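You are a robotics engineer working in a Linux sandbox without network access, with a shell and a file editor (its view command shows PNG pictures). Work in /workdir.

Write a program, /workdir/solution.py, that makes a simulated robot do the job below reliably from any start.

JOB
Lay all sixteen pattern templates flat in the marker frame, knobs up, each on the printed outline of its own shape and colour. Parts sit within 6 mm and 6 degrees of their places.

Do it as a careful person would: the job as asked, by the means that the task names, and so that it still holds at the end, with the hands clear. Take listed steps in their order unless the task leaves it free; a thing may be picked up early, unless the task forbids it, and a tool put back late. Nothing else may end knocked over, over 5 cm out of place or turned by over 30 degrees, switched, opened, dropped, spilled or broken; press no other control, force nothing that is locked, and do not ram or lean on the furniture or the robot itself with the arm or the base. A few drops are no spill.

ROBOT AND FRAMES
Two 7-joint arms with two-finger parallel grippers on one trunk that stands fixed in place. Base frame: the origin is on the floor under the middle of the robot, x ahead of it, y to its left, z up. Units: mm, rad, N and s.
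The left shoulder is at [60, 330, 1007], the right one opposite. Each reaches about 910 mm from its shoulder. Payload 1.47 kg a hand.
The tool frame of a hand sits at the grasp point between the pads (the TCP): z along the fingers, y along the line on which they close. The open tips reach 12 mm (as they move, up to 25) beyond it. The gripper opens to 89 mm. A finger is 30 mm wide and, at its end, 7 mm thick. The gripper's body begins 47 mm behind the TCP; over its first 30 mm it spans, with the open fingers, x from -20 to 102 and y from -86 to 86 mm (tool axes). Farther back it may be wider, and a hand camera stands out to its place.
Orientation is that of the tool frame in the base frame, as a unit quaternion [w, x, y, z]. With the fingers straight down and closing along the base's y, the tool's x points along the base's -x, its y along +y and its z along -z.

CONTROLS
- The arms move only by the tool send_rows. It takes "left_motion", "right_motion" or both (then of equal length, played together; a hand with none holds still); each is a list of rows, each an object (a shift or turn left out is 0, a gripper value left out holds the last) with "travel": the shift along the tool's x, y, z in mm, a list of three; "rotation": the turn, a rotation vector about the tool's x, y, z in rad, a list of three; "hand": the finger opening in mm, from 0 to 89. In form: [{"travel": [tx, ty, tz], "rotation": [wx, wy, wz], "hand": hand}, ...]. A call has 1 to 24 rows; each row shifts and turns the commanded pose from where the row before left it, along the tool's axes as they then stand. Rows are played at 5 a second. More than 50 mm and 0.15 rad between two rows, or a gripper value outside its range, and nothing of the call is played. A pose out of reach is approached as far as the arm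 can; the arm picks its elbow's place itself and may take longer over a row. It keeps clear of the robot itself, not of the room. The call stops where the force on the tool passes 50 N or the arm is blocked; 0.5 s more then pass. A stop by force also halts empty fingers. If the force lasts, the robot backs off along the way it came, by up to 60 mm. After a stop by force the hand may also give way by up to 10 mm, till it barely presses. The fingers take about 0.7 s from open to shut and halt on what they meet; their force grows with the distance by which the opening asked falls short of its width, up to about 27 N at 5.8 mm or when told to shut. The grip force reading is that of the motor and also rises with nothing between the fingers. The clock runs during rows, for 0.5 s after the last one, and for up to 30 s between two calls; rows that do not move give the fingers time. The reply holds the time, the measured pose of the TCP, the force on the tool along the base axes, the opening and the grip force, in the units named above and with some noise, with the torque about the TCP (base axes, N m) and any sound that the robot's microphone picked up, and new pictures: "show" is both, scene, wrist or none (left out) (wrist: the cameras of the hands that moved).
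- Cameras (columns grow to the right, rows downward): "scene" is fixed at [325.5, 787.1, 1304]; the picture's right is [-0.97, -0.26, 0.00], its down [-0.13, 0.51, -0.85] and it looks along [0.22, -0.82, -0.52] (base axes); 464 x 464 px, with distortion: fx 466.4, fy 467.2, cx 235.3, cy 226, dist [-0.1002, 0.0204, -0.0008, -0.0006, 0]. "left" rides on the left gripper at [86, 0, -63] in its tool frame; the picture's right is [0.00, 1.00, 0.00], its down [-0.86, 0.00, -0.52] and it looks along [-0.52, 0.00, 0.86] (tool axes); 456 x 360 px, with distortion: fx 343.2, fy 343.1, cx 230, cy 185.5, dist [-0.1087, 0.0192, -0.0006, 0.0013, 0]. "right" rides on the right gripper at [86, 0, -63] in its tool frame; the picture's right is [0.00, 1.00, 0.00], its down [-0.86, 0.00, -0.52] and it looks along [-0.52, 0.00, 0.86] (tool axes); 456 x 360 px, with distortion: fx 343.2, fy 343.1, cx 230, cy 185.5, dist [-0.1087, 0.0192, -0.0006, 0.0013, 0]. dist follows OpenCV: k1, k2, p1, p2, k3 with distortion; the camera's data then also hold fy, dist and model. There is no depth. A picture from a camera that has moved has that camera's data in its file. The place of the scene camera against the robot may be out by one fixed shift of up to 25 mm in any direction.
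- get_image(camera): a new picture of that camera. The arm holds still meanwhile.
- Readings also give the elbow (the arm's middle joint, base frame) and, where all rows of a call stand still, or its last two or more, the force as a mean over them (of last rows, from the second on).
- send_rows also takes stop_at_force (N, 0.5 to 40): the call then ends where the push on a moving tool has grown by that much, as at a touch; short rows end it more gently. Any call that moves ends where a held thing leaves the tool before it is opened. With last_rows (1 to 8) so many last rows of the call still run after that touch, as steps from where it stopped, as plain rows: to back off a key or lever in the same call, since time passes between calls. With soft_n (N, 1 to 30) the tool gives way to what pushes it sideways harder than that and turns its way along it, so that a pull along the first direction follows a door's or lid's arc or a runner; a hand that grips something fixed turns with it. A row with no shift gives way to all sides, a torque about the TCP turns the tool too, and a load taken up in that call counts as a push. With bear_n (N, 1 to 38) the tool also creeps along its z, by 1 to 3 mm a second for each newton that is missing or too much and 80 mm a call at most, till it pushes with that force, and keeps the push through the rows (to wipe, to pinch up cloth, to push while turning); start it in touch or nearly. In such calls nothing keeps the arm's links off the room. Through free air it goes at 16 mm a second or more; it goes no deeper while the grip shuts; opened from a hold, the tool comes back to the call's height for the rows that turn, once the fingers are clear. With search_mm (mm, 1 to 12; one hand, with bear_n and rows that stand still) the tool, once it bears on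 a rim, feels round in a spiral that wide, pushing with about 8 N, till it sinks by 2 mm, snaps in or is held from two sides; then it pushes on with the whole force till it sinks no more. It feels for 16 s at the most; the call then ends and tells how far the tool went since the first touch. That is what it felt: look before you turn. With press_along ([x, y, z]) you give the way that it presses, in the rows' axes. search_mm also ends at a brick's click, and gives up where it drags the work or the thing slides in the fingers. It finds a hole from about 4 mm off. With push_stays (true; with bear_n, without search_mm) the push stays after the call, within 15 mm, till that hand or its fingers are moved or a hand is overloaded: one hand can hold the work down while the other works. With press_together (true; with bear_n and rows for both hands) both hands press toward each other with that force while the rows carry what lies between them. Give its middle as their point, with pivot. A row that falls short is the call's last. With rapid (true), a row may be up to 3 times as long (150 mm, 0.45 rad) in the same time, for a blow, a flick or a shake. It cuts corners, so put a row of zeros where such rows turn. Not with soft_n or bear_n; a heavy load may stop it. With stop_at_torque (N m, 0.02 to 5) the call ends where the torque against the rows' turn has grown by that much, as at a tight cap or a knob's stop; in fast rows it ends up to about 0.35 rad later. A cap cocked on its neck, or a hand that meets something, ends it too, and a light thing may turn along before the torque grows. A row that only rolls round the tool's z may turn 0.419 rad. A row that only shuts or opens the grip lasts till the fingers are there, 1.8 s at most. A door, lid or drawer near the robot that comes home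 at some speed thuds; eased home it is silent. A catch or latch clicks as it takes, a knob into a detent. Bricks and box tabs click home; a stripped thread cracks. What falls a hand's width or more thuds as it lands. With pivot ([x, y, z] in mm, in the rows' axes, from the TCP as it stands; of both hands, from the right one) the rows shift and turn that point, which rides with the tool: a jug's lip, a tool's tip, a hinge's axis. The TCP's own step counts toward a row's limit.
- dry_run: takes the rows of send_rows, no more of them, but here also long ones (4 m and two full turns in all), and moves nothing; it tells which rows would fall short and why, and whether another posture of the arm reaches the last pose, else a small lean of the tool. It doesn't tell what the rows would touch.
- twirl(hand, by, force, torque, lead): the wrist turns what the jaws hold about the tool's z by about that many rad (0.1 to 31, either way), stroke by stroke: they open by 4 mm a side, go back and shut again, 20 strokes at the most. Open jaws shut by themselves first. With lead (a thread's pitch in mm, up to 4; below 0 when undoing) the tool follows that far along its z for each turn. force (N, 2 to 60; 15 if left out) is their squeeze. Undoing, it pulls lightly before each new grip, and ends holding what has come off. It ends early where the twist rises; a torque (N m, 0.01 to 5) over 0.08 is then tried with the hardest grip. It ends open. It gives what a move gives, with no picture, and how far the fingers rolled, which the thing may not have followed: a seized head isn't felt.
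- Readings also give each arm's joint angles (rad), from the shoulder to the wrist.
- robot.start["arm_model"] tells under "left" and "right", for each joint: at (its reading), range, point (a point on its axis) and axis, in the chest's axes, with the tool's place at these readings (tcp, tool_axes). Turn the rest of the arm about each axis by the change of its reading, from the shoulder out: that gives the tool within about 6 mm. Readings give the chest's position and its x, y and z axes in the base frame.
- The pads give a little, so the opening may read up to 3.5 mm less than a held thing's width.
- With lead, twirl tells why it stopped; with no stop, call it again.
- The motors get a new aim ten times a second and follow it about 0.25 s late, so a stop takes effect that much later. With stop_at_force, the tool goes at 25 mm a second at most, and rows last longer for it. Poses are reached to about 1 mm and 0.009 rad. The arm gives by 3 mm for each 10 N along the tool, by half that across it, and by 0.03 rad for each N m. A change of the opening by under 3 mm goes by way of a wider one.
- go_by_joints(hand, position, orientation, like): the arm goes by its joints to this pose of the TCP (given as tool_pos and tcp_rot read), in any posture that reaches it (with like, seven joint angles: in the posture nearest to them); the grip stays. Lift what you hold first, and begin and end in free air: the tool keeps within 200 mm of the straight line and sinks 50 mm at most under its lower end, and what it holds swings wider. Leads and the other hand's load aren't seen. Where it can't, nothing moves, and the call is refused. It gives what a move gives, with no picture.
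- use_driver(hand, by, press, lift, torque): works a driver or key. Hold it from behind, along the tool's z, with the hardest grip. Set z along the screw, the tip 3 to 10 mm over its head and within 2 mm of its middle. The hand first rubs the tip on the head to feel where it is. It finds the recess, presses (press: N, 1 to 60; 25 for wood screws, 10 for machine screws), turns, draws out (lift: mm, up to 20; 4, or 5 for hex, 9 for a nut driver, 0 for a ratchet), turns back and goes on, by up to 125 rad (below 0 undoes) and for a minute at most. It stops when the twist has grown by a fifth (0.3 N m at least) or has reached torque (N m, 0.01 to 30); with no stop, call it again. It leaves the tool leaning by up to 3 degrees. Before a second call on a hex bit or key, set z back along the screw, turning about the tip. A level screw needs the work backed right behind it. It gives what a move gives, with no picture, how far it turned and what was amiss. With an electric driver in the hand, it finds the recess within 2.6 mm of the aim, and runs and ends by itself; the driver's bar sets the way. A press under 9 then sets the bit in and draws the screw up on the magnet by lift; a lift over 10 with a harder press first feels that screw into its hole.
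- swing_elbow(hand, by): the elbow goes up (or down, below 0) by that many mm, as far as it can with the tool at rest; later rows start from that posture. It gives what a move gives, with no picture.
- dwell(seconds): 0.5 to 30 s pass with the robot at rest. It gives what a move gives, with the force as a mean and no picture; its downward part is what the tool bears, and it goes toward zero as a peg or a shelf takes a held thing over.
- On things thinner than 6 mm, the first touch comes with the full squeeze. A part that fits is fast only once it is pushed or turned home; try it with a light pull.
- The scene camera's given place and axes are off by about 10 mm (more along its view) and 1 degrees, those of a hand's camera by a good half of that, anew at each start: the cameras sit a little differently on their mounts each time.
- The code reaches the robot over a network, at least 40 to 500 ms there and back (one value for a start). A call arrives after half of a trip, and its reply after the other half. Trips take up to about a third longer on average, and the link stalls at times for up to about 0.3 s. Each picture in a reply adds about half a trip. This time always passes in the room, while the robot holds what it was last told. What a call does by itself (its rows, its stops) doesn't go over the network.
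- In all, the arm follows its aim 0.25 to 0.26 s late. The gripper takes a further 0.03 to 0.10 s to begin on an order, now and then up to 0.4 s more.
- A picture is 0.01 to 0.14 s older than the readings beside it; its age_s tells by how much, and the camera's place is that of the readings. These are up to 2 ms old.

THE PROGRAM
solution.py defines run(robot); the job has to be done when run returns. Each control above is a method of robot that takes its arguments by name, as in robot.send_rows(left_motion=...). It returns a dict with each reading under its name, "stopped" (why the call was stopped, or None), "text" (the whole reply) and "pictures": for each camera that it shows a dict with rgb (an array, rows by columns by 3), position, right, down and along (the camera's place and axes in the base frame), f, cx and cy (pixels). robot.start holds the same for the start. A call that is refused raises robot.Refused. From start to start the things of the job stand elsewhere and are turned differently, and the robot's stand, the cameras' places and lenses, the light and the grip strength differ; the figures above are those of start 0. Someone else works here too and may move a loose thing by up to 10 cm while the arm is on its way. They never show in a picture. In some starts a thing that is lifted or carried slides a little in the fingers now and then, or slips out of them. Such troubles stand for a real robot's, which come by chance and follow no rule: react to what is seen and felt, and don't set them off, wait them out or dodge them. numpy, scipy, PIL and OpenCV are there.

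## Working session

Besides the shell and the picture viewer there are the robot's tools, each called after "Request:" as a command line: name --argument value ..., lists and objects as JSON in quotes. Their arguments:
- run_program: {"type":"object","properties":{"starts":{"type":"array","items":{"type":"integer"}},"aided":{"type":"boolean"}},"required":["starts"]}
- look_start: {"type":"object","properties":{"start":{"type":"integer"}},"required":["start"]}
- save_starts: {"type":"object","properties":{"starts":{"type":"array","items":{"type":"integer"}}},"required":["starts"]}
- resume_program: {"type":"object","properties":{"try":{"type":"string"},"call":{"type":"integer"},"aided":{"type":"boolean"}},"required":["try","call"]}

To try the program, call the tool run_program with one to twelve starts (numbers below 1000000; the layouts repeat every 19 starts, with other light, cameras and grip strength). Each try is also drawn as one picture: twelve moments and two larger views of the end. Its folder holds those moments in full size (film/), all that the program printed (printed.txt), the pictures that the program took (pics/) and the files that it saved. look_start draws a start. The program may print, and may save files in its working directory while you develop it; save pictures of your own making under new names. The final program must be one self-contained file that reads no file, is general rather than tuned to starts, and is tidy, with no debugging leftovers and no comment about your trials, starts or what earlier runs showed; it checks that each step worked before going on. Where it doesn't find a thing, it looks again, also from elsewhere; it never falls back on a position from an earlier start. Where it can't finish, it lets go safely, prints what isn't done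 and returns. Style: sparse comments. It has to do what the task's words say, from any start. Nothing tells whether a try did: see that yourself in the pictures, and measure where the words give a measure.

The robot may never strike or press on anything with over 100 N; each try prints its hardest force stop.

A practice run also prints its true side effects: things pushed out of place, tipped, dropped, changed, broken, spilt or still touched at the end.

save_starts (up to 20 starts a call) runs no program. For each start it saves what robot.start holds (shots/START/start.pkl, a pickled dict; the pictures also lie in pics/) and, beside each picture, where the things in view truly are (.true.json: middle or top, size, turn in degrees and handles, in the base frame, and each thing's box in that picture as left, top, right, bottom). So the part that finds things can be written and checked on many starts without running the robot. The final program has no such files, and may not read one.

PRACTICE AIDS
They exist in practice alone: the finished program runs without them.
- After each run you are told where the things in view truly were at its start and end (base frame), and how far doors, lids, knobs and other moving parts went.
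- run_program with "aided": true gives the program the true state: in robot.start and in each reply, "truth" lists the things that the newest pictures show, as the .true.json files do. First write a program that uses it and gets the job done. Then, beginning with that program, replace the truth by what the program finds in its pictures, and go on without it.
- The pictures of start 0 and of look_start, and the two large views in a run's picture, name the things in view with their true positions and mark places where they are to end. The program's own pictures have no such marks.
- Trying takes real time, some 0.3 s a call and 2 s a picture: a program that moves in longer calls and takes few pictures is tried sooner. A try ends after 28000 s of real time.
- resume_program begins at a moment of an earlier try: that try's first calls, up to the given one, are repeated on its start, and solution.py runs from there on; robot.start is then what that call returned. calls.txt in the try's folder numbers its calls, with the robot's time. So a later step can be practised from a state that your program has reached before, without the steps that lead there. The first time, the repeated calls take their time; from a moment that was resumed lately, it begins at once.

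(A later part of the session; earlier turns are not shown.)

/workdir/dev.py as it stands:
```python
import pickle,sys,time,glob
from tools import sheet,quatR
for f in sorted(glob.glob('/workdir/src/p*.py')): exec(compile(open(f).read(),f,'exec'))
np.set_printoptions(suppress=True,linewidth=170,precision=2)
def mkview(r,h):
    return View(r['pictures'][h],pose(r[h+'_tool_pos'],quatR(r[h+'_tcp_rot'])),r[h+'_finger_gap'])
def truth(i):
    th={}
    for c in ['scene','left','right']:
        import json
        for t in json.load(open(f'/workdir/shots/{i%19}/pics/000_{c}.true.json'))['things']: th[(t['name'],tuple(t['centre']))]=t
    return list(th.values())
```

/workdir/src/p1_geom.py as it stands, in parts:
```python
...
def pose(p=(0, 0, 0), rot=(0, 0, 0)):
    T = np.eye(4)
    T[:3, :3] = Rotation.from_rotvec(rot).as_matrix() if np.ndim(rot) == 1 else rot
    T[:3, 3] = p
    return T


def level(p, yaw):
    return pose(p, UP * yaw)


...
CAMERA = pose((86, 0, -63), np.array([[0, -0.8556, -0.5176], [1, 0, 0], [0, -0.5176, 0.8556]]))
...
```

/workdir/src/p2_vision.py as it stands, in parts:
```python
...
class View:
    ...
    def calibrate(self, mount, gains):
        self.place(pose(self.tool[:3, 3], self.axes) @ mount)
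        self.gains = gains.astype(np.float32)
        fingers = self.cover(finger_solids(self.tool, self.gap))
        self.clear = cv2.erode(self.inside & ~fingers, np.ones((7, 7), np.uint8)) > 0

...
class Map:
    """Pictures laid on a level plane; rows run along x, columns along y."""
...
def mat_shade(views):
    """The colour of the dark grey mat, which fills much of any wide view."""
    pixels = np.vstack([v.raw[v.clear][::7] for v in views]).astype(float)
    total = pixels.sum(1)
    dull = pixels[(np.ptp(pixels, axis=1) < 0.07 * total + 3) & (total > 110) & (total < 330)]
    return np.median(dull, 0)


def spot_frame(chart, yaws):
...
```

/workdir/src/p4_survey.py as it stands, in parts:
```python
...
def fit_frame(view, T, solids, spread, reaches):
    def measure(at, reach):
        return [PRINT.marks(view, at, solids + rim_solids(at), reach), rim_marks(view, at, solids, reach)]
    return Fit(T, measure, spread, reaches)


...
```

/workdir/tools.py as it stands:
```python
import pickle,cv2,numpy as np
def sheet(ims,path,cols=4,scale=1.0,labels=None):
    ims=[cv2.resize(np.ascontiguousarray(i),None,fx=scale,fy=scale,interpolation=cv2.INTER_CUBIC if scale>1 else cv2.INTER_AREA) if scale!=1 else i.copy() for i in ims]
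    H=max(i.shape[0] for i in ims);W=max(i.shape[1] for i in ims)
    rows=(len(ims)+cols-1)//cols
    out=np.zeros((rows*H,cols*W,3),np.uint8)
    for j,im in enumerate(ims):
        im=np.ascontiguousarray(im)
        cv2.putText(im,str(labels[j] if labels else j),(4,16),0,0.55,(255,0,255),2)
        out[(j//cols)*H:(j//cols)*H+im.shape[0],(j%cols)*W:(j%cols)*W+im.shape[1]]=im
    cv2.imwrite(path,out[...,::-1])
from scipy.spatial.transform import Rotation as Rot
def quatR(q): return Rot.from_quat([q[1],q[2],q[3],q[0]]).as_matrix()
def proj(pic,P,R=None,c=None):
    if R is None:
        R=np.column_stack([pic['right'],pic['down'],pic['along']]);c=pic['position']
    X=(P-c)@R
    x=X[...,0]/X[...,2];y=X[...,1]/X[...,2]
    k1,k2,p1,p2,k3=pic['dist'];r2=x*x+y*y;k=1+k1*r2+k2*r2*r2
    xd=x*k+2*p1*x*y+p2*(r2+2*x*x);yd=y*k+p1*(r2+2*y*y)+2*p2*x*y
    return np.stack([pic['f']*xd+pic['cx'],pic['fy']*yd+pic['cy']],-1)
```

Request:
run_program --starts '[0,1,2,3,4,5,6,7,9]'

```text
start 0: the program ran to its end; ended at 100 s after 53 calls; force stops 0; side effects: none; picture: runs/008_start0/film.png
truly, at the start (base frame, mm): marker frame middle [604.0, -65.0, 758.0], turned -91.0 degrees; orange back template middle [728.0, 298.0, 763.0], turned -1.0 degrees; orange front template middle [646.0, -453.0, 763.0], turned 86.0 degrees; orange zip facing template middle [505.0, -495.0, 763.0], turned 176.0 degrees; orange band template middle [436.0, 36.0, 759.0], turned -85.0 degrees; teal zip facing template middle [468.0, 333.0, 763.0], turned -173.0 degrees; teal back template middle [759.0, -493.0, 763.0], turned -179.0 degrees; teal front template middle [812.0, 2.0, 757.0], turned -93.0 degrees; teal flap template middle [651.0, -304.0, 763.0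], turned -91.0 degrees; teal band template middle [489.0, 208.0, 763.0], turned -21.0 degrees; orange gusset template middle [631.0, 163.0, 763.0], turned -94.0 degrees; orange gusset template middle [550.0, -352.0, 763.0], turned 13.0 degrees; orange flap template middle [494.0, -553.0, 751.0], turned 0.0 degrees; teal gusset template middle [795.0, -411.0, 760.0], turned 66.0 degrees; teal gusset template middle [616.0, 397.0, 758.0], turned 56.0 degrees; orange tab template middle [783.0, 206.0, 763.0], turned 28.0 degrees
truly, at the end (base frame, mm): marker frame middle [604.0, -65.0, 758.0], turned -91.0 degrees; orange back template middle [728.0, 298.0, 763.0], turned -1.0 degrees; orange front template middle [646.0, -453.0, 763.0], turned 86.0 degrees; orange zip facing template middle [505.0, -495.0, 763.0], turned 176.0 degrees; orange band template middle [436.0, 36.0, 759.0], turned -85.0 degrees; teal zip facing template middle [468.0, 333.0, 763.0], turned -173.0 degrees; teal back template middle [759.0, -493.0, 763.0], turned -179.0 degrees; teal front template middle [812.0, 2.0, 757.0], turned -93.0 degrees; teal flap template middle [651.0, -304.0, 763.0], turned -91.0 degrees; teal band template middle [489.0, 208.0, 763.0], turned -21.0 degrees; orange gusset template middle [631.0, 163.0, 763.0], turned -94.0 degrees; orange gusset template middle [550.0, -352.0, 763.0], turned 13.0 degrees; orange flap template middle [494.0, -553.0, 751.0], turned 0.0 degrees; teal gusset template middle [795.0, -411.0, 760.0], turned 66.0 degrees; teal gusset template middle [616.0, 397.0, 758.0], turned 56.0 degrees; orange tab template middle [783.0, 206.0, 763.0], turned 28.0 degrees
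first 25 [8.48e+02 2.20e-02] 93618 [605. -70.] -92.0
left []
right []

start 1: the program ran to its end; ended at 112 s after 53 calls; force stops 0; side effects: none; picture: runs/008_start1/film.png
truly, at the start (base frame, mm): marker frame middle [504.0, -22.0, 758.0], turned -91.0 degrees; orange back template middle [682.0, 364.0, 763.0], turned 51.0 degrees; orange front template middle [634.0, -269.0, 763.0], turned -91.0 degrees; orange zip facing template middle [362.0, -497.0, 751.0], turned -34.0 degrees; orange band template middle [435.0, 185.0, 763.0], turned -1.0 degrees; teal zip facing template middle [335.0, 217.0, 751.0], turned -93.0 degrees; teal back template middle [652.0, -445.0, 763.0], turned -151.0 degrees; teal front template middle [700.0, 230.0, 761.0], turned -114.0 degrees; teal flap template middle [552.0, -260.0, 763.0], turned -91.0 degrees; teal band template middle [582.0, 219.0, 763.0], turned -91.0 degrees; orange gusset template middle [496.0, 261.0, 763.0], turned -91.0 degrees; orange gusset template middle [474.0, -256.0, 763.0], turned -1.0 degrees; orange flap template middle [507.0, -513.0, 751.0], turned 93.0 degrees; teal gusset template middle [711.0, -174.0, 751.0], turned 8.0 degrees; teal gusset template middle [569.0, 367.0, 763.0], turned 5.0 degrees; orange tab template middle [498.0, 460.0, 751.0], turned 92.0 degrees
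truly, at the end (base frame, mm): marker frame middle [504.0, -22.0, 758.0], turned -91.0 degrees; orange back template middle [682.0, 364.0, 763.0], turned 51.0 degrees; orange front template middle [634.0, -269.0, 763.0], turned -91.0 degrees; orange zip facing template middle [362.0, -497.0, 751.0], turned -34.0 degrees; orange band template middle [435.0, 185.0, 763.0], turned -1.0 degrees; teal zip facing template middle [335.0, 217.0, 751.0], turned -93.0 degrees; teal back template middle [652.0, -445.0, 763.0], turned -151.0 degrees; teal front template middle [700.0, 230.0, 761.0], turned -114.0 degrees; teal flap template middle [552.0, -260.0, 763.0], turned -91.0 degrees; teal band template middle [582.0, 219.0, 763.0], turned -91.0 degrees; orange gusset template middle [496.0, 261.0, 763.0], turned -91.0 degrees; orange gusset template middle [474.0, -256.0, 763.0], turned -1.0 degrees; orange flap template middle [507.0, -513.0, 751.0], turned 93.0 degrees; teal gusset template middle [711.0, -174.0, 751.0], turned 8.0 degrees; teal gusset template middle [569.0, 367.0, 763.0], turned 5.0 degrees; orange tab template middle [498.0, 460.0, 751.0], turned 92.0 degrees
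first 32 [746.   0.] 92829 [510. -20.] -92.0
left []
right []

start 2: the program ran to its end; ended at 93 s after 51 calls; force stops 0; side effects: none; picture: runs/008_start2/film.png
truly, at the start (base frame, mm): marker frame middle [614.0, -154.0, 758.0], turned -90.0 degrees; orange back template middle [757.0, 271.0, 763.0], turned 88.0 degrees; orange front template middle [811.0, -125.0, 760.0], turned 76.0 degrees; orange zip facing template middle [522.0, -497.0, 763.0], turned -26.0 degrees; orange band template middle [485.0, 53.0, 763.0], turned 163.0 degrees; teal zip facing template middle [461.0, 300.0, 760.0], turned 132.0 degrees; teal back template middle [755.0, -434.0, 763.0], turned -180.0 degrees; teal front template middle [807.0, 101.0, 760.0], turned -95.0 degrees; teal flap template middle [787.0, -579.0, 763.0], turned -109.0 degrees; teal band template middle [701.0, 77.0, 763.0], turned 2.0 degrees; orange gusset template middle [600.0, 128.0, 763.0], turned -90.0 degrees; orange gusset template middle [589.0, -389.0, 763.0], turned 0.0 degrees; orange flap template middle [676.0, -571.0, 763.0], turned -161.0 degrees; teal gusset template middle [812.0, -326.0, 760.0], turned 104.0 degrees; teal gusset template middle [623.0, 271.0, 763.0], turned -32.0 degrees; orange tab template middle [556.0, 224.0, 763.0], turned -90.0 degrees
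truly, at the end (base frame, mm): marker frame middle [614.0, -154.0, 758.0], turned -90.0 degrees; orange back template middle [757.0, 271.0, 763.0], turned 88.0 degrees; orange front template middle [811.0, -125.0, 760.0], turned 76.0 degrees; orange zip facing template middle [522.0, -497.0, 763.0], turned -26.0 degrees; orange band template middle [485.0, 53.0, 763.0], turned 163.0 degrees; teal zip facing template middle [461.0, 300.0, 760.0], turned 132.0 degrees; teal back template middle [755.0, -434.0, 763.0], turned -180.0 degrees; teal front template middle [807.0, 101.0, 760.0], turned -95.0 degrees; teal flap template middle [787.0, -579.0, 763.0], turned -109.0 degrees; teal band template middle [701.0, 77.0, 763.0], turned 2.0 degrees; orange gusset template middle [600.0, 128.0, 763.0], turned -90.0 degrees; orange gusset template middle [589.0, -389.0, 763.0], turned 0.0 degrees; orange flap template middle [676.0, -571.0, 763.0], turned -161.0 degrees; teal gusset template middle [812.0, -326.0, 760.0], turned 104.0 degrees; teal gusset template middle [623.0, 271.0, 763.0], turned -32.0 degrees; orange tab template middle [556.0, 224.0, 763.0], turned -90.0 degrees
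first 23 [ 8.34e+02 -3.00e-02] 91700 [ 620. -155.] -92.0
left [4]
right []

start 3: the program ran to its end; ended at 98 s after 53 calls; force stops 0; side effects: none; picture: runs/008_start3/film.png
truly, at the start (base frame, mm): marker frame middle [511.0, -5.0, 758.0], turned -89.0 degrees; orange back template middle [675.0, 321.0, 763.0], turned 110.0 degrees; orange front template middle [699.0, -87.0, 763.0], turned -117.0 degrees; orange zip facing template middle [441.0, -466.0, 760.0], turned 118.0 degrees; orange band template middle [432.0, 461.0, 759.0], turned 85.0 degrees; teal zip facing template middle [519.0, 475.0, 758.0], turned -80.0 degrees; teal back template middle [644.0, -377.0, 763.0], turned -89.0 degrees; teal front template middle [705.0, 182.0, 759.0], turned 85.0 degrees; teal flap template middle [569.0, -242.0, 763.0], turned -89.0 degrees; teal band template middle [580.0, 304.0, 763.0], turned -75.0 degrees; orange gusset template middle [390.0, 277.0, 763.0], turned 67.0 degrees; orange gusset template middle [491.0, -240.0, 763.0], turned 1.0 degrees; orange flap template middle [558.0, -414.0, 763.0], turned -81.0 degrees; teal gusset template middle [395.0, -232.0, 763.0], turned -177.0 degrees; teal gusset template middle [367.0, 400.0, 763.0], turned 20.0 degrees; orange tab template middle [598.0, 469.0, 751.0], turned 148.0 degrees
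truly, at the end (base frame, mm): marker frame middle [511.0, -5.0, 758.0], turned -89.0 degrees; orange back template middle [675.0, 321.0, 763.0], turned 110.0 degrees; orange front template middle [699.0, -87.0, 763.0], turned -117.0 degrees; orange zip facing template middle [441.0, -466.0, 760.0], turned 118.0 degrees; orange band template middle [432.0, 461.0, 759.0], turned 85.0 degrees; teal zip facing template middle [519.0, 475.0, 758.0], turned -80.0 degrees; teal back template middle [644.0, -377.0, 763.0], turned -89.0 degrees; teal front template middle [705.0, 182.0, 759.0], turned 85.0 degrees; teal flap template middle [569.0, -242.0, 763.0], turned -89.0 degrees; teal band template middle [580.0, 304.0, 763.0], turned -75.0 degrees; orange gusset template middle [390.0, 277.0, 763.0], turned 67.0 degrees; orange gusset template middle [491.0, -240.0, 763.0], turned 1.0 degrees; orange flap template middle [558.0, -414.0, 763.0], turned -81.0 degrees; teal gusset template middle [395.0, -232.0, 763.0], turned -177.0 degrees; teal gusset template middle [367.0, 400.0, 763.0], turned 20.0 degrees; orange tab template middle [598.0, 469.0, 751.0], turned 148.0 degrees
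first 20 [ 7.42e+02 -3.00e-02] 84729 [510.  -5.] -88.0
left []
right []

start 4: the program ran to its end; ended at 100 s after 55 calls; force stops 0; side effects: none; picture: runs/008_start4/film.png
truly, at the start (base frame, mm): marker frame middle [615.0, -32.0, 758.0], turned -93.0 degrees; orange back template middle [632.0, 340.0, 763.0], turned 0.0 degrees; orange front template middle [644.0, -271.0, 763.0], turned -90.0 degrees; orange zip facing template middle [359.0, -122.0, 763.0], turned -61.0 degrees; orange band template middle [423.0, 145.0, 763.0], turned 177.0 degrees; teal zip facing template middle [399.0, 449.0, 758.0], turned -94.0 degrees; teal back template middle [613.0, -423.0, 763.0], turned -4.0 degrees; teal front template middle [488.0, 251.0, 763.0], turned -17.0 degrees; teal flap template middle [493.0, -362.0, 763.0], turned 38.0 degrees; teal band template middle [664.0, 201.0, 763.0], turned 128.0 degrees; orange gusset template middle [410.0, 19.0, 763.0], turned 158.0 degrees; orange gusset template middle [484.0, -259.0, 763.0], turned 0.0 degrees; orange flap template middle [486.0, -514.0, 751.0], turned 134.0 degrees; teal gusset template middle [723.0, -410.0, 751.0], turned -20.0 degrees; teal gusset template middle [570.0, 451.0, 751.0], turned 80.0 degrees; orange tab template middle [387.0, 305.0, 763.0], turned 70.0 degrees
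truly, at the end (base frame, mm): marker frame middle [615.0, -32.0, 758.0], turned -93.0 degrees; orange back template middle [632.0, 340.0, 763.0], turned 0.0 degrees; orange front template middle [644.0, -271.0, 763.0], turned -90.0 degrees; orange zip facing template middle [359.0, -122.0, 763.0], turned -61.0 degrees; orange band template middle [423.0, 145.0, 763.0], turned 177.0 degrees; teal zip facing template middle [399.0, 449.0, 758.0], turned -94.0 degrees; teal back template middle [613.0, -423.0, 763.0], turned -4.0 degrees; teal front template middle [488.0, 251.0, 763.0], turned -17.0 degrees; teal flap template middle [493.0, -362.0, 763.0], turned 38.0 degrees; teal band template middle [664.0, 201.0, 763.0], turned 128.0 degrees; orange gusset template middle [410.0, 19.0, 763.0], turned 158.0 degrees; orange gusset template middle [484.0, -259.0, 763.0], turned 0.0 degrees; orange flap template middle [486.0, -514.0, 751.0], turned 134.0 degrees; teal gusset template middle [723.0, -410.0, 751.0], turned -20.0 degrees; teal gusset template middle [570.0, 451.0, 751.0], turned 80.0 degrees; orange tab template middle [387.0, 305.0, 763.0], turned 70.0 degrees
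first 23 [748.   0.] 87874 [615. -35.] -96.0
left []
right [4]

start 5: the program ran to its end; ended at 109 s after 51 calls; force stops 0; side effects: none; picture: runs/008_start5/film.png
truly, at the start (base frame, mm): marker frame middle [660.0, -125.0, 758.0], turned -4.0 degrees; orange back template middle [786.0, 279.0, 763.0], turned 102.0 degrees; orange front template middle [740.0, -338.0, 763.0], turned -89.0 degrees; orange zip facing template middle [444.0, -462.0, 762.0], turned -106.0 degrees; orange band template middle [600.0, 103.0, 763.0], turned 92.0 degrees; teal zip facing template middle [456.0, 350.0, 762.0], turned 127.0 degrees; teal back template middle [732.0, -469.0, 763.0], turned -89.0 degrees; teal front template middle [761.0, 68.0, 763.0], turned 180.0 degrees; teal flap template middle [764.0, -556.0, 751.0], turned 173.0 degrees; teal band template middle [666.0, 122.0, 763.0], turned -85.0 degrees; orange gusset template middle [524.0, 190.0, 763.0], turned -156.0 degrees; orange gusset template middle [516.0, -324.0, 763.0], turned -69.0 degrees; orange flap template middle [642.0, -465.0, 763.0], turned -89.0 degrees; teal gusset template middle [547.0, -434.0, 763.0], turned -89.0 degrees; teal gusset template middle [667.0, 258.0, 763.0], turned 8.0 degrees; orange tab template middle [630.0, 356.0, 759.0], turned 94.0 degrees
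truly, at the end (base frame, mm): marker frame middle [660.0, -125.0, 758.0], turned -4.0 degrees; orange back template middle [786.0, 279.0, 763.0], turned 102.0 degrees; orange front template middle [740.0, -338.0, 763.0], turned -89.0 degrees; orange zip facing template middle [444.0, -462.0, 762.0], turned -106.0 degrees; orange band template middle [600.0, 103.0, 763.0], turned 92.0 degrees; teal zip facing template middle [456.0, 350.0, 762.0], turned 127.0 degrees; teal back template middle [732.0, -469.0, 763.0], turned -89.0 degrees; teal front template middle [761.0, 68.0, 763.0], turned 180.0 degrees; teal flap template middle [764.0, -556.0, 751.0], turned 173.0 degrees; teal band template middle [666.0, 122.0, 763.0], turned -85.0 degrees; orange gusset template middle [524.0, 190.0, 763.0], turned -156.0 degrees; orange gusset template middle [516.0, -324.0, 763.0], turned -69.0 degrees; orange flap template middle [642.0, -465.0, 763.0], turned -89.0 degrees; teal gusset template middle [547.0, -434.0, 763.0], turned -89.0 degrees; teal gusset template middle [667.0, 258.0, 763.0], turned 8.0 degrees; orange tab template middle [630.0, 356.0, 759.0], turned 94.0 degrees
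first 16 [8.58e+02 1.50e-02] 89579 [ 665. -130.] -4.0
left [4]
right []

start 6: the program ran to its end; ended at 97 s after 56 calls; force stops 0; side effects: none; picture: runs/008_start6/film.png
truly, at the start (base frame, mm): marker frame middle [560.0, 0.0, 758.0], turned 177.0 degrees; orange back template middle [647.0, 405.0, 763.0], turned 20.0 degrees; orange front template middle [624.0, -251.0, 763.0], turned -91.0 degrees; orange zip facing template middle [463.0, -388.0, 763.0], turned -26.0 degrees; orange band template middle [355.0, 227.0, 763.0], turned 137.0 degrees; teal zip facing template middle [351.0, 330.0, 763.0], turned 4.0 degrees; teal back template middle [657.0, -445.0, 763.0], turned -150.0 degrees; teal front template middle [645.0, 259.0, 763.0], turned -14.0 degrees; teal flap template middle [532.0, -189.0, 763.0], turned 61.0 degrees; teal band template middle [329.0, 450.0, 756.0], turned 76.0 degrees; orange gusset template middle [483.0, 278.0, 763.0], turned -91.0 degrees; orange gusset template middle [403.0, -207.0, 763.0], turned -107.0 degrees; orange flap template middle [528.0, -493.0, 757.0], turned -71.0 degrees; teal gusset template middle [442.0, -507.0, 751.0], turned -156.0 degrees; teal gusset template middle [630.0, 177.0, 763.0], turned 91.0 degrees; orange tab template middle [445.0, 450.0, 758.0], turned 114.0 degrees
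truly, at the end (base frame, mm): marker frame middle [560.0, 0.0, 758.0], turned 177.0 degrees; orange back template middle [647.0, 405.0, 763.0], turned 20.0 degrees; orange front template middle [624.0, -251.0, 763.0], turned -91.0 degrees; orange zip facing template middle [463.0, -388.0, 763.0], turned -26.0 degrees; orange band template middle [355.0, 227.0, 763.0], turned 137.0 degrees; teal zip facing template middle [351.0, 330.0, 763.0], turned 4.0 degrees; teal back template middle [657.0, -445.0, 763.0], turned -150.0 degrees; teal front template middle [645.0, 259.0, 763.0], turned -14.0 degrees; teal flap template middle [532.0, -189.0, 763.0], turned 61.0 degrees; teal band template middle [329.0, 450.0, 756.0], turned 76.0 degrees; orange gusset template middle [483.0, 278.0, 763.0], turned -91.0 degrees; orange gusset template middle [403.0, -207.0, 763.0], turned -107.0 degrees; orange flap template middle [528.0, -493.0, 757.0], turned -71.0 degrees; teal gusset template middle [442.0, -507.0, 751.0], turned -156.0 degrees; teal gusset template middle [630.0, 177.0, 763.0], turned 91.0 degrees; orange tab template middle [445.0, 450.0, 758.0], turned 114.0 degrees
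first 25 [7.42e+02 1.80e-02] 91085 [560.   0.] 176.0
left []
right []

start 7: the program ran to its end; ended at 99 s after 53 calls; force stops 0; side effects: none; picture: runs/008_start7/film.png
truly, at the start (base frame, mm): marker frame middle [664.0, 12.0, 758.0], turned 7.0 degrees; orange back template middle [766.0, 386.0, 763.0], turned -162.0 degrees; orange front template middle [742.0, -215.0, 763.0], turned 106.0 degrees; orange zip facing template middle [503.0, -411.0, 763.0], turned -152.0 degrees; orange band template middle [474.0, 291.0, 763.0], turned -28.0 degrees; teal zip facing template middle [489.0, 451.0, 763.0], turned -169.0 degrees; teal back template middle [640.0, -352.0, 763.0], turned -84.0 degrees; teal front template middle [756.0, 261.0, 763.0], turned -91.0 degrees; teal flap template middle [659.0, -220.0, 763.0], turned -91.0 degrees; teal band template middle [656.0, 206.0, 763.0], turned -171.0 degrees; orange gusset template middle [604.0, 301.0, 763.0], turned -91.0 degrees; orange gusset template middle [581.0, -215.0, 763.0], turned -1.0 degrees; orange flap template middle [652.0, -456.0, 751.0], turned -164.0 degrees; teal gusset template middle [457.0, -295.0, 763.0], turned 140.0 degrees; teal gusset template middle [650.0, 400.0, 763.0], turned 169.0 degrees; orange tab template middle [610.0, 485.0, 751.0], turned 145.0 degrees
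truly, at the end (base frame, mm): marker frame middle [664.0, 12.0, 758.0], turned 7.0 degrees; orange back template middle [766.0, 386.0, 763.0], turned -162.0 degrees; orange front template middle [742.0, -215.0, 763.0], turned 106.0 degrees; orange zip facing template middle [503.0, -411.0, 763.0], turned -152.0 degrees; orange band template middle [474.0, 291.0, 763.0], turned -28.0 degrees; teal zip facing template middle [489.0, 451.0, 763.0], turned -169.0 degrees; teal back template middle [640.0, -352.0, 763.0], turned -84.0 degrees; teal front template middle [756.0, 261.0, 763.0], turned -91.0 degrees; teal flap template middle [659.0, -220.0, 763.0], turned -91.0 degrees; teal band template middle [656.0, 206.0, 763.0], turned -171.0 degrees; orange gusset template middle [604.0, 301.0, 763.0], turned -91.0 degrees; orange gusset template middle [581.0, -215.0, 763.0], turned -1.0 degrees; orange flap template middle [652.0, -456.0, 751.0], turned -164.0 degrees; teal gusset template middle [457.0, -295.0, 763.0], turned 140.0 degrees; teal gusset template middle [650.0, 400.0, 763.0], turned 169.0 degrees; orange tab template middle [443.0, 25.0, 759.0], turned -173.0 degrees
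first 19 [ 8.5e+02 -1.2e-02] 91955 [665.  10.] 8.0
left []
right []

start 9: the program ran to its end; ended at 113 s after 53 calls; force stops 0; side effects: none; picture: runs/008_start9/film.png
truly, at the start (base frame, mm): marker frame middle [499.0, 18.0, 758.0], turned -89.0 degrees; orange back template middle [652.0, 479.0, 761.0], turned 153.0 degrees; orange front template middle [647.0, -393.0, 763.0], turned -80.0 degrees; orange zip facing template middle [480.0, -345.0, 763.0], turned -9.0 degrees; orange band template middle [727.0, 188.0, 751.0], turned 89.0 degrees; teal zip facing template middle [341.0, 263.0, 763.0], turned 103.0 degrees; teal back template middle [412.0, -476.0, 757.0], turned 67.0 degrees; teal front template middle [636.0, 265.0, 763.0], turned -89.0 degrees; teal flap template middle [670.0, -69.0, 763.0], turned 81.0 degrees; teal band template middle [367.0, 406.0, 763.0], turned -66.0 degrees; orange gusset template middle [466.0, 284.0, 763.0], turned -76.0 degrees; orange gusset template middle [662.0, -229.0, 763.0], turned -32.0 degrees; orange flap template middle [544.0, -473.0, 757.0], turned 67.0 degrees; teal gusset template middle [368.0, -226.0, 763.0], turned 18.0 degrees; teal gusset template middle [544.0, 452.0, 763.0], turned 14.0 degrees; orange tab template middle [557.0, 324.0, 763.0], turned -99.0 degrees
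truly, at the end (base frame, mm): marker frame middle [499.0, 18.0, 758.0], turned -89.0 degrees; orange back template middle [652.0, 479.0, 761.0], turned 153.0 degrees; orange front template middle [647.0, -393.0, 763.0], turned -80.0 degrees; orange zip facing template middle [480.0, -345.0, 763.0], turned -9.0 degrees; orange band template middle [727.0, 188.0, 751.0], turned 89.0 degrees; teal zip facing template middle [341.0, 263.0, 763.0], turned 103.0 degrees; teal back template middle [412.0, -476.0, 757.0], turned 67.0 degrees; teal front template middle [636.0, 265.0, 763.0], turned -89.0 degrees; teal flap template middle [670.0, -69.0, 763.0], turned 81.0 degrees; teal band template middle [367.0, 406.0, 763.0], turned -66.0 degrees; orange gusset template middle [466.0, 284.0, 763.0], turned -76.0 degrees; orange gusset template middle [662.0, -229.0, 763.0], turned -32.0 degrees; orange flap template middle [544.0, -473.0, 757.0], turned 67.0 degrees; teal gusset template middle [368.0, -226.0, 763.0], turned 18.0 degrees; teal gusset template middle [544.0, 452.0, 763.0], turned 14.0 degrees; orange tab template middle [557.0, 324.0, 763.0], turned -99.0 degrees
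first 26 [7.5e+02 5.0e-03] 82626 [505.  20.] -92.0
left []
right []
```

Request:
run_program --starts '[10,11,13,14,15,16,17,18]'

```text
start 10: the program ran to its end; ended at 114 s after 53 calls; force stops 0; side effects: none; picture: runs/009_start10/film.png
truly, at the start (base frame, mm): marker frame middle [553.0, -25.0, 758.0], turned -89.0 degrees; orange back template middle [689.0, 388.0, 763.0], turned -97.0 degrees; orange front template middle [722.0, -302.0, 763.0], turned 160.0 degrees; orange zip facing template middle [441.0, -375.0, 763.0], turned 173.0 degrees; orange band template middle [541.0, 411.0, 763.0], turned -173.0 degrees; teal zip facing template middle [424.0, 387.0, 763.0], turned -55.0 degrees; teal back template middle [702.0, -426.0, 763.0], turned 27.0 degrees; teal front template middle [740.0, 98.0, 762.0], turned 33.0 degrees; teal flap template middle [729.0, -140.0, 763.0], turned 87.0 degrees; teal band template middle [623.0, 218.0, 763.0], turned -89.0 degrees; orange gusset template middle [513.0, 233.0, 763.0], turned -52.0 degrees; orange gusset template middle [489.0, -261.0, 763.0], turned 95.0 degrees; orange flap template middle [561.0, -489.0, 751.0], turned 180.0 degrees; teal gusset template middle [605.0, -367.0, 763.0], turned 10.0 degrees; teal gusset template middle [701.0, 241.0, 763.0], turned 60.0 degrees; orange tab template middle [393.0, 252.0, 763.0], turned 161.0 degrees
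truly, at the end (base frame, mm): marker frame middle [553.0, -25.0, 758.0], turned -89.0 degrees; orange back template middle [689.0, 388.0, 763.0], turned -97.0 degrees; orange front template middle [722.0, -302.0, 763.0], turned 160.0 degrees; orange zip facing template middle [441.0, -375.0, 763.0], turned 173.0 degrees; orange band template middle [541.0, 411.0, 763.0], turned -173.0 degrees; teal zip facing template middle [424.0, 387.0, 763.0], turned -55.0 degrees; teal back template middle [702.0, -426.0, 763.0], turned 27.0 degrees; teal front template middle [740.0, 98.0, 762.0], turned 33.0 degrees; teal flap template middle [729.0, -140.0, 763.0], turned 87.0 degrees; teal band template middle [623.0, 218.0, 763.0], turned -89.0 degrees; orange gusset template middle [513.0, 233.0, 763.0], turned -52.0 degrees; orange gusset template middle [489.0, -261.0, 763.0], turned 95.0 degrees; orange flap template middle [561.0, -489.0, 751.0], turned 180.0 degrees; teal gusset template middle [605.0, -367.0, 763.0], turned 10.0 degrees; teal gusset template middle [701.0, 241.0, 763.0], turned 60.0 degrees; orange tab template middle [393.0, 252.0, 763.0], turned 161.0 degrees
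first 27 [ 7.94e+02 -1.80e-02] 94917 [555. -25.] -88.0
left []
right []

start 11: the program ran to its end; ended at 102 s after 53 calls; force stops 0; side effects: none; picture: runs/009_start11/film.png
truly, at the start (base frame, mm): marker frame middle [506.0, -12.0, 758.0], turned -91.0 degrees; orange back template middle [614.0, 388.0, 763.0], turned 87.0 degrees; orange front template middle [654.0, -260.0, 763.0], turned 40.0 degrees; orange zip facing template middle [364.0, -262.0, 763.0], turned 4.0 degrees; orange band template middle [384.0, 226.0, 763.0], turned -30.0 degrees; teal zip facing template middle [397.0, 360.0, 763.0], turned -91.0 degrees; teal back template middle [649.0, -425.0, 763.0], turned -149.0 degrees; teal front template middle [630.0, 261.0, 763.0], turned -68.0 degrees; teal flap template middle [554.0, -251.0, 763.0], turned -91.0 degrees; teal band template middle [711.0, 13.0, 758.0], turned -51.0 degrees; orange gusset template middle [498.0, 270.0, 763.0], turned -91.0 degrees; orange gusset template middle [476.0, -247.0, 763.0], turned -1.0 degrees; orange flap template middle [510.0, -438.0, 763.0], turned -111.0 degrees; teal gusset template middle [349.0, -346.0, 763.0], turned 58.0 degrees; teal gusset template middle [519.0, 390.0, 763.0], turned -177.0 degrees; orange tab template middle [437.0, 455.0, 756.0], turned 146.0 degrees
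truly, at the end (base frame, mm): marker frame middle [506.0, -12.0, 758.0], turned -91.0 degrees; orange back template middle [614.0, 388.0, 763.0], turned 87.0 degrees; orange front template middle [654.0, -260.0, 763.0], turned 40.0 degrees; orange zip facing template middle [364.0, -262.0, 763.0], turned 4.0 degrees; orange band template middle [384.0, 226.0, 763.0], turned -30.0 degrees; teal zip facing template middle [397.0, 360.0, 763.0], turned -91.0 degrees; teal back template middle [649.0, -425.0, 763.0], turned -149.0 degrees; teal front template middle [630.0, 261.0, 763.0], turned -68.0 degrees; teal flap template middle [554.0, -251.0, 763.0], turned -91.0 degrees; teal band template middle [711.0, 13.0, 758.0], turned -51.0 degrees; orange gusset template middle [498.0, 270.0, 763.0], turned -91.0 degrees; orange gusset template middle [476.0, -247.0, 763.0], turned -1.0 degrees; orange flap template middle [510.0, -438.0, 763.0], turned -111.0 degrees; teal gusset template middle [349.0, -346.0, 763.0], turned 58.0 degrees; teal gusset template middle [519.0, 390.0, 763.0], turned -177.0 degrees; orange tab template middle [437.0, 455.0, 756.0], turned 146.0 degrees
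first 32 [7.48e+02 5.00e-03] 93250 [505. -15.] -88.0
left []
right []

start 13: the program ran to its end; ended at 99 s after 53 calls; force stops 0; side effects: none; picture: runs/009_start13/film.png
truly, at the start (base frame, mm): marker frame middle [501.0, -9.0, 758.0], turned -90.0 degrees; orange back template middle [670.0, 275.0, 763.0], turned 91.0 degrees; orange front template middle [497.0, -371.0, 763.0], turned -169.0 degrees; orange zip facing template middle [369.0, -340.0, 763.0], turned -87.0 degrees; orange band template middle [382.0, 195.0, 763.0], turned 179.0 degrees; teal zip facing template middle [386.0, 283.0, 763.0], turned -160.0 degrees; teal back template middle [619.0, -446.0, 763.0], turned -169.0 degrees; teal front template middle [681.0, 15.0, 763.0], turned 49.0 degrees; teal flap template middle [715.0, -348.0, 751.0], turned -86.0 degrees; teal band template middle [462.0, 429.0, 763.0], turned -115.0 degrees; orange gusset template middle [489.0, 273.0, 763.0], turned -90.0 degrees; orange gusset template middle [473.0, -244.0, 763.0], turned 0.0 degrees; orange flap template middle [413.0, -491.0, 757.0], turned -81.0 degrees; teal gusset template middle [493.0, -489.0, 751.0], turned -174.0 degrees; teal gusset template middle [637.0, 394.0, 763.0], turned -111.0 degrees; orange tab template middle [332.0, 417.0, 759.0], turned 159.0 degrees
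truly, at the end (base frame, mm): marker frame middle [501.0, -9.0, 758.0], turned -90.0 degrees; orange back template middle [670.0, 275.0, 763.0], turned 91.0 degrees; orange front template middle [497.0, -371.0, 763.0], turned -169.0 degrees; orange zip facing template middle [369.0, -340.0, 763.0], turned -87.0 degrees; orange band template middle [382.0, 195.0, 763.0], turned 179.0 degrees; teal zip facing template middle [386.0, 283.0, 763.0], turned -160.0 degrees; teal back template middle [619.0, -446.0, 763.0], turned -169.0 degrees; teal front template middle [681.0, 15.0, 763.0], turned 49.0 degrees; teal flap template middle [715.0, -348.0, 751.0], turned -86.0 degrees; teal band template middle [462.0, 429.0, 763.0], turned -115.0 degrees; orange gusset template middle [489.0, 273.0, 763.0], turned -90.0 degrees; orange gusset template middle [473.0, -244.0, 763.0], turned 0.0 degrees; orange flap template middle [413.0, -491.0, 757.0], turned -81.0 degrees; teal gusset template middle [493.0, -489.0, 751.0], turned -174.0 degrees; teal gusset template middle [637.0, 394.0, 763.0], turned -111.0 degrees; orange tab template middle [332.0, 417.0, 759.0], turned 159.0 degrees
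first 33 [7.42e+02 5.00e-03] 87816 [500.  -5.] -88.0
left []
right []

start 14: the program ran to its end; ended at 124 s after 53 calls; force stops 0; side effects: none; picture: runs/009_start14/film.png
truly, at the start (base frame, mm): marker frame middle [603.0, 1.0, 758.0], turned -91.0 degrees; orange back template middle [760.0, 373.0, 763.0], turned 90.0 degrees; orange front template middle [734.0, -245.0, 763.0], turned -91.0 degrees; orange zip facing template middle [614.0, -464.0, 751.0], turned 9.0 degrees; orange band template middle [532.0, 207.0, 763.0], turned -1.0 degrees; teal zip facing template middle [488.0, 298.0, 763.0], turned -96.0 degrees; teal back template middle [759.0, -378.0, 763.0], turned 29.0 degrees; teal front template middle [794.0, 246.0, 762.0], turned 94.0 degrees; teal flap template middle [652.0, -237.0, 763.0], turned -91.0 degrees; teal band template middle [575.0, 460.0, 758.0], turned 161.0 degrees; orange gusset template middle [593.0, 283.0, 763.0], turned -91.0 degrees; orange gusset template middle [575.0, -253.0, 763.0], turned 160.0 degrees; orange flap template middle [633.0, -369.0, 763.0], turned -91.0 degrees; teal gusset template middle [525.0, -366.0, 763.0], turned -144.0 degrees; teal gusset template middle [617.0, 379.0, 763.0], turned -1.0 degrees; orange tab template middle [688.0, 270.0, 763.0], turned -111.0 degrees
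truly, at the end (base frame, mm): marker frame middle [603.0, 1.0, 758.0], turned -91.0 degrees; orange back template middle [760.0, 373.0, 763.0], turned 90.0 degrees; orange front template middle [734.0, -245.0, 763.0], turned -91.0 degrees; orange zip facing template middle [614.0, -464.0, 751.0], turned 9.0 degrees; orange band template middle [532.0, 207.0, 763.0], turned -1.0 degrees; teal zip facing template middle [488.0, 298.0, 763.0], turned -96.0 degrees; teal back template middle [759.0, -378.0, 763.0], turned 29.0 degrees; teal front template middle [794.0, 246.0, 762.0], turned 94.0 degrees; teal flap template middle [652.0, -237.0, 763.0], turned -91.0 degrees; teal band template middle [575.0, 460.0, 758.0], turned 161.0 degrees; orange gusset template middle [593.0, 283.0, 763.0], turned -91.0 degrees; orange gusset template middle [575.0, -253.0, 763.0], turned 160.0 degrees; orange flap template middle [633.0, -369.0, 763.0], turned -91.0 degrees; teal gusset template middle [525.0, -366.0, 763.0], turned -144.0 degrees; teal gusset template middle [617.0, 379.0, 763.0], turned -1.0 degrees; orange tab template middle [688.0, 270.0, 763.0], turned -111.0 degrees
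first 23 [ 8.5e+02 -2.5e-02] 90439 [605.   5.] -88.0
left []
right []

start 15: the program ran to its end; ended at 98 s after 53 calls; force stops 0; side effects: none; picture: runs/009_start15/film.png
truly, at the start (base frame, mm): marker frame middle [567.0, -36.0, 758.0], turned -91.0 degrees; orange back template middle [734.0, 325.0, 763.0], turned -179.0 degrees; orange front template middle [728.0, -291.0, 763.0], turned 178.0 degrees; orange zip facing template middle [393.0, -319.0, 760.0], turned -85.0 degrees; orange band template middle [462.0, 176.0, 763.0], turned 165.0 degrees; teal zip facing template middle [431.0, 315.0, 763.0], turned -79.0 degrees; teal back template middle [738.0, -467.0, 763.0], turned -71.0 degrees; teal front template middle [573.0, 366.0, 763.0], turned -53.0 degrees; teal flap template middle [613.0, -275.0, 763.0], turned -91.0 degrees; teal band template middle [744.0, 77.0, 763.0], turned -127.0 degrees; orange gusset template middle [513.0, 262.0, 763.0], turned 86.0 degrees; orange gusset template middle [578.0, -518.0, 758.0], turned -72.0 degrees; orange flap template middle [509.0, -299.0, 763.0], turned 67.0 degrees; teal gusset template middle [397.0, -472.0, 763.0], turned 136.0 degrees; teal gusset template middle [728.0, 419.0, 758.0], turned 105.0 degrees; orange tab template middle [618.0, 180.0, 763.0], turned -76.0 degrees
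truly, at the end (base frame, mm): marker frame middle [567.0, -36.0, 758.0], turned -91.0 degrees; orange back template middle [734.0, 325.0, 763.0], turned -179.0 degrees; orange front template middle [728.0, -291.0, 763.0], turned 178.0 degrees; orange zip facing template middle [393.0, -319.0, 760.0], turned -85.0 degrees; orange band template middle [462.0, 176.0, 763.0], turned 165.0 degrees; teal zip facing template middle [431.0, 315.0, 763.0], turned -79.0 degrees; teal back template middle [738.0, -467.0, 763.0], turned -71.0 degrees; teal front template middle [573.0, 366.0, 763.0], turned -53.0 degrees; teal flap template middle [613.0, -275.0, 763.0], turned -91.0 degrees; teal band template middle [744.0, 77.0, 763.0], turned -127.0 degrees; orange gusset template middle [513.0, 262.0, 763.0], turned 86.0 degrees; orange gusset template middle [578.0, -518.0, 758.0], turned -72.0 degrees; orange flap template middle [509.0, -299.0, 763.0], turned 67.0 degrees; teal gusset template middle [397.0, -472.0, 763.0], turned 136.0 degrees; teal gusset template middle [728.0, 419.0, 758.0], turned 105.0 degrees; orange tab template middle [618.0, 180.0, 763.0], turned -76.0 degrees
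first 19 [ 7.98e+02 -2.80e-02] 89579 [570. -30.] -92.0
left []
right []

start 16: the program ran to its end; ended at 101 s after 53 calls; force stops 0; side effects: none; picture: runs/009_start16/film.png
truly, at the start (base frame, mm): marker frame middle [515.0, -4.0, 758.0], turned -93.0 degrees; orange back template middle [681.0, 422.0, 763.0], turned 26.0 degrees; orange front template middle [693.0, -210.0, 762.0], turned -76.0 degrees; orange zip facing template middle [469.0, -460.0, 761.0], turned 92.0 degrees; orange band template middle [484.0, 218.0, 763.0], turned 158.0 degrees; teal zip facing template middle [609.0, 247.0, 763.0], turned -85.0 degrees; teal back template middle [643.0, -362.0, 763.0], turned 89.0 degrees; teal front template middle [703.0, -93.0, 762.0], turned -176.0 degrees; teal flap template middle [492.0, -269.0, 763.0], turned -15.0 degrees; teal band template middle [362.0, 416.0, 756.0], turned 93.0 degrees; orange gusset template middle [518.0, 310.0, 763.0], turned 70.0 degrees; orange gusset template middle [378.0, -466.0, 759.0], turned 19.0 degrees; orange flap template middle [530.0, -375.0, 763.0], turned -93.0 degrees; teal gusset template middle [352.0, -352.0, 763.0], turned -128.0 degrees; teal gusset template middle [376.0, 288.0, 763.0], turned 118.0 degrees; orange tab template middle [471.0, 415.0, 763.0], turned -87.0 degrees
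truly, at the end (base frame, mm): marker frame middle [515.0, -4.0, 758.0], turned -93.0 degrees; orange back template middle [681.0, 422.0, 763.0], turned 26.0 degrees; orange front template middle [693.0, -210.0, 762.0], turned -76.0 degrees; orange zip facing template middle [469.0, -460.0, 761.0], turned 92.0 degrees; orange band template middle [484.0, 218.0, 763.0], turned 158.0 degrees; teal zip facing template middle [609.0, 247.0, 763.0], turned -85.0 degrees; teal back template middle [643.0, -362.0, 763.0], turned 89.0 degrees; teal front template middle [703.0, -93.0, 762.0], turned -176.0 degrees; teal flap template middle [492.0, -269.0, 763.0], turned -15.0 degrees; teal band template middle [362.0, 416.0, 756.0], turned 93.0 degrees; orange gusset template middle [518.0, 310.0, 763.0], turned 70.0 degrees; orange gusset template middle [378.0, -466.0, 759.0], turned 19.0 degrees; orange flap template middle [530.0, -375.0, 763.0], turned -93.0 degrees; teal gusset template middle [352.0, -352.0, 763.0], turned -128.0 degrees; teal gusset template middle [376.0, 288.0, 763.0], turned 118.0 degrees; orange tab template middle [471.0, 415.0, 763.0], turned -87.0 degrees
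first 31 [748.   0.] 102447 [515.  -5.] -92.0
left []
right []

start 17: the program ran to its end; ended at 113 s after 53 calls; force stops 0; side effects: none; picture: runs/009_start17/film.png
truly, at the start (base frame, mm): marker frame middle [508.0, -17.0, 758.0], turned -90.0 degrees; orange back template middle [685.0, 245.0, 763.0], turned 93.0 degrees; orange front template middle [642.0, -262.0, 763.0], turned -90.0 degrees; orange zip facing template middle [529.0, -361.0, 763.0], turned 154.0 degrees; orange band template middle [435.0, 188.0, 763.0], turned 0.0 degrees; teal zip facing template middle [371.0, 442.0, 751.0], turned -169.0 degrees; teal back template middle [658.0, -400.0, 763.0], turned -66.0 degrees; teal front template middle [696.0, 67.0, 762.0], turned -118.0 degrees; teal flap template middle [560.0, -255.0, 763.0], turned -90.0 degrees; teal band template middle [459.0, 401.0, 763.0], turned -83.0 degrees; orange gusset template middle [495.0, 265.0, 763.0], turned -90.0 degrees; orange gusset template middle [473.0, -259.0, 763.0], turned 20.0 degrees; orange flap template middle [389.0, -332.0, 763.0], turned -98.0 degrees; teal gusset template middle [449.0, -496.0, 751.0], turned -66.0 degrees; teal gusset template middle [526.0, 396.0, 763.0], turned 160.0 degrees; orange tab template middle [388.0, 341.0, 763.0], turned 36.0 degrees
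truly, at the end (base frame, mm): marker frame middle [508.0, -17.0, 758.0], turned -90.0 degrees; orange back template middle [685.0, 245.0, 763.0], turned 93.0 degrees; orange front template middle [642.0, -262.0, 763.0], turned -90.0 degrees; orange zip facing template middle [529.0, -361.0, 763.0], turned 154.0 degrees; orange band template middle [435.0, 188.0, 763.0], turned 0.0 degrees; teal zip facing template middle [371.0, 442.0, 751.0], turned -169.0 degrees; teal back template middle [658.0, -400.0, 763.0], turned -66.0 degrees; teal front template middle [696.0, 67.0, 762.0], turned -118.0 degrees; teal flap template middle [560.0, -255.0, 763.0], turned -90.0 degrees; teal band template middle [459.0, 401.0, 763.0], turned -83.0 degrees; orange gusset template middle [495.0, 265.0, 763.0], turned -90.0 degrees; orange gusset template middle [473.0, -259.0, 763.0], turned 20.0 degrees; orange flap template middle [389.0, -332.0, 763.0], turned -98.0 degrees; teal gusset template middle [449.0, -496.0, 751.0], turned -66.0 degrees; teal gusset template middle [526.0, 396.0, 763.0], turned 160.0 degrees; orange tab template middle [388.0, 341.0, 763.0], turned 36.0 degrees
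first 24 [7.5e+02 1.8e-02] 94833 [505. -20.] -88.0
left []
right []

start 18: the program ran to its end; ended at 109 s after 51 calls; force stops 0; side effects: none; picture: runs/009_start18/film.png
truly, at the start (base frame, mm): marker frame middle [661.0, -69.0, 758.0], turned 4.0 degrees; orange back template middle [825.0, 302.0, 763.0], turned 74.0 degrees; orange front template middle [836.0, -337.0, 763.0], turned -176.0 degrees; orange zip facing template middle [596.0, -595.0, 751.0], turned 4.0 degrees; orange band template middle [585.0, 88.0, 763.0], turned 0.0 degrees; teal zip facing template middle [562.0, 312.0, 763.0], turned -180.0 degrees; teal back template middle [621.0, -488.0, 763.0], turned -129.0 degrees; teal front template middle [845.0, 112.0, 763.0], turned 179.0 degrees; teal flap template middle [666.0, -361.0, 763.0], turned -4.0 degrees; teal band template middle [732.0, 125.0, 763.0], turned -90.0 degrees; orange gusset template middle [596.0, 153.0, 763.0], turned -95.0 degrees; orange gusset template middle [867.0, -508.0, 758.0], turned -177.0 degrees; orange flap template middle [525.0, -299.0, 763.0], turned -138.0 degrees; teal gusset template middle [730.0, -249.0, 763.0], turned -113.0 degrees; teal gusset template middle [663.0, 330.0, 762.0], turned -71.0 degrees; orange tab template middle [488.0, 237.0, 759.0], turned -80.0 degrees
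truly, at the end (base frame, mm): marker frame middle [661.0, -69.0, 758.0], turned 4.0 degrees; orange back template middle [825.0, 302.0, 763.0], turned 74.0 degrees; orange front template middle [836.0, -337.0, 763.0], turned -176.0 degrees; orange zip facing template middle [596.0, -595.0, 751.0], turned 4.0 degrees; orange band template middle [585.0, 88.0, 763.0], turned 0.0 degrees; teal zip facing template middle [562.0, 312.0, 763.0], turned -180.0 degrees; teal back template middle [621.0, -488.0, 763.0], turned -129.0 degrees; teal front template middle [845.0, 112.0, 763.0], turned 179.0 degrees; teal flap template middle [666.0, -361.0, 763.0], turned -4.0 degrees; teal band template middle [732.0, 125.0, 763.0], turned -90.0 degrees; orange gusset template middle [596.0, 153.0, 763.0], turned -95.0 degrees; orange gusset template middle [867.0, -508.0, 758.0], turned -177.0 degrees; orange flap template middle [525.0, -299.0, 763.0], turned -138.0 degrees; teal gusset template middle [730.0, -249.0, 763.0], turned -113.0 degrees; teal gusset template middle [663.0, 330.0, 762.0], turned -71.0 degrees; orange tab template middle [488.0, 237.0, 759.0], turned -80.0 degrees
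first 22 [8.94e+02 1.00e-02] 81912 [660. -65.] 4.0
left [4]
right []
```

```bash
cd /workdir; cat >> dev.py <<'E'
import re,os
def rundir(i): return [d for d in sorted(glob.glob(f'/workdir/runs/00[789]_start{i}'))][-1]
def survey(i):
    L=pickle.load(open(rundir(i)+'/log.pkl','rb'))
    out=[(h,mkview(L['start'],h)) for h in('left','right')]
    for k,kw,r in L['log']:
        for h in r['pictures']: out.append((h,mkview(r,h)))
    first=out[:4]
    gains={h:72/mat_shade([v for g,v in first if g==h]) for h in('left','right')}
    m0=pose(CAMERA[:3,:3].T@CAMERA[:3,3])
    for h,v in out: v.calibrate(m0,gains[h]); v.hand=h
    return L['start'],[v for h,v in out],gains
E
cat > t2.py <<'E'
from dev import *
for i in map(int,sys.argv[1:]):
    st,V,gains=survey(i)
    s,p,yaw=spot_frame(Map(V[:4],760,5),np.radians(np.arange(-180,180,4)))
    F=level((*p,760),yaw)
    tr=truth(i)[0]
    t=time.time();o=[]
    for j,v in enumerate(V):
        if j<4 or np.linalg.norm(v.eye-F[:3,3])>300: continue
        f=fit_frame(v,F,[],(20,20,8,0.02,0.02,0.1),(16,10,5,2.5))
        o.append(f'{j}{v.hand[0]} {f.found}/{f.tried} {(f.T[:3,3]-[*tr["centre"][:2],760]).round(1)}')
    print(i,round(time.time()-t,1),' | '.join(o))
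E
python t2.py 0 1 2 3 4 5
```

```text
0 1.1 4l 657/667 [ 2.1 -6.2 -2.1] | 5l 626/651 [ 5.7  0.7 -3.9] | 6l 619/629 [-5.9 -2.  -4. ] | 7l 632/660 [ 2.1  4.5 -5.6] | 8l 552/564 [ 6.4  2.8 -1.8] | 15r 660/673 [-0.3 -5.5 -5.7] | 16r 586/596 [ 5.6 -2.3 -4.3] | 17r 636/667 [-7.1  1.  -4.3] | 18r 694/715 [-1.7  7.9 -2.4] | 19r 633/650 [ 4.9  3.1 -5.1]
1 1.1 4l 666/680 [ 4.1  4.  -5.9] | 5l 623/628 [-2.2  3.  -7.4] | 6l 623/629 [ 4.2 -1.1 -6.5] | 7l 657/675 [-1.9 -3.7 -6.2] | 8l 720/727 [-1.4 -3.3 -6.2] | 15r 655/663 [ 2.1  3.  -3.6] | 16r 608/618 [ 0.4  1.1 -4.7] | 17r 658/674 [ 0.4 -0.3 -4.6] | 18r 711/730 [ 0.5  1.7 -4.6] | 19r 719/728 [-1.8  1.  -4.4]
2 0.9 4l 679/690 [-1.1  7.2 -7.7] | 5l 607/625 [-7.1  2.  -6.6] | 6l 621/625 [ 5.6  5.6 -7.4] | 7l 618/643 [ -0.7 -10.   -1.2] | 14r 599/606 [ 0.6 -3.4 10.9] | 15r 574/581 [ 3.8  3.6 10.4] | 16r 620/629 [-1.6 -4.2 10.5] | 17r 695/712 [-7.  -2.   8.6] | 18r 599/609 [ 2.7  3.2 10.9]
3 1.1 4l 657/674 [-5.4  9.6 -3.5] | 5l 574/598 [-11.2   1.1   0.5] | 6l 609/617 [11.4  2.8  0.7] | 7l 607/645 [-5.7 -9.8  3.5] | 8l 686/702 [ 6.7 -9.4 -0.8] | 15r 655/661 [1.  3.8 3.6] | 16r 598/606 [-2.7  4.2  1.3] | 17r 668/677 [ 4.4 -2.9  1.1] | 18r 702/719 [-0.7 -4.9 -1.2] | 19r 695/705 [-4.3 -1.4  2.5]
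4 1.0 4l 615/630 [-5.7 -5.8 10.3] | 5l 561/602 [ 6.1 -3.4 10. ] | 6l 594/613 [-7.8  0.   9.9] | 7l 589/644 [3.1 7.8 8.2] | 8l 518/528 [ 4.4 -6.1  9.7] | 15r 612/631 [ 1.1 -5.8 12.1] | 16r 574/587 [ 4.5  4.2 11. ] | 17r 593/633 [-3.3 -6.5 11.3] | 18r 645/700 [-9.3 -3.2  8.6]
5 1.1 4l 614/622 [-3.2 -6.1  8.8] | 5l 584/597 [ 3.8 -5.3  7.8] | 6l 677/691 [-6.5 -2.   8.5] | 7l 599/627 [2.7 7.5 5. ] | 14r 648/671 [ 5.7 -1.6 -2.9] | 15r 685/714 [ 2.1  3.8 -4.4] | 16r 703/720 [-0.9 -5.4 -5.1] | 17r 602/656 [-3.7 -0.  -6. ] | 18r 705/732 [ 0.8  5.7 -2.2]
```

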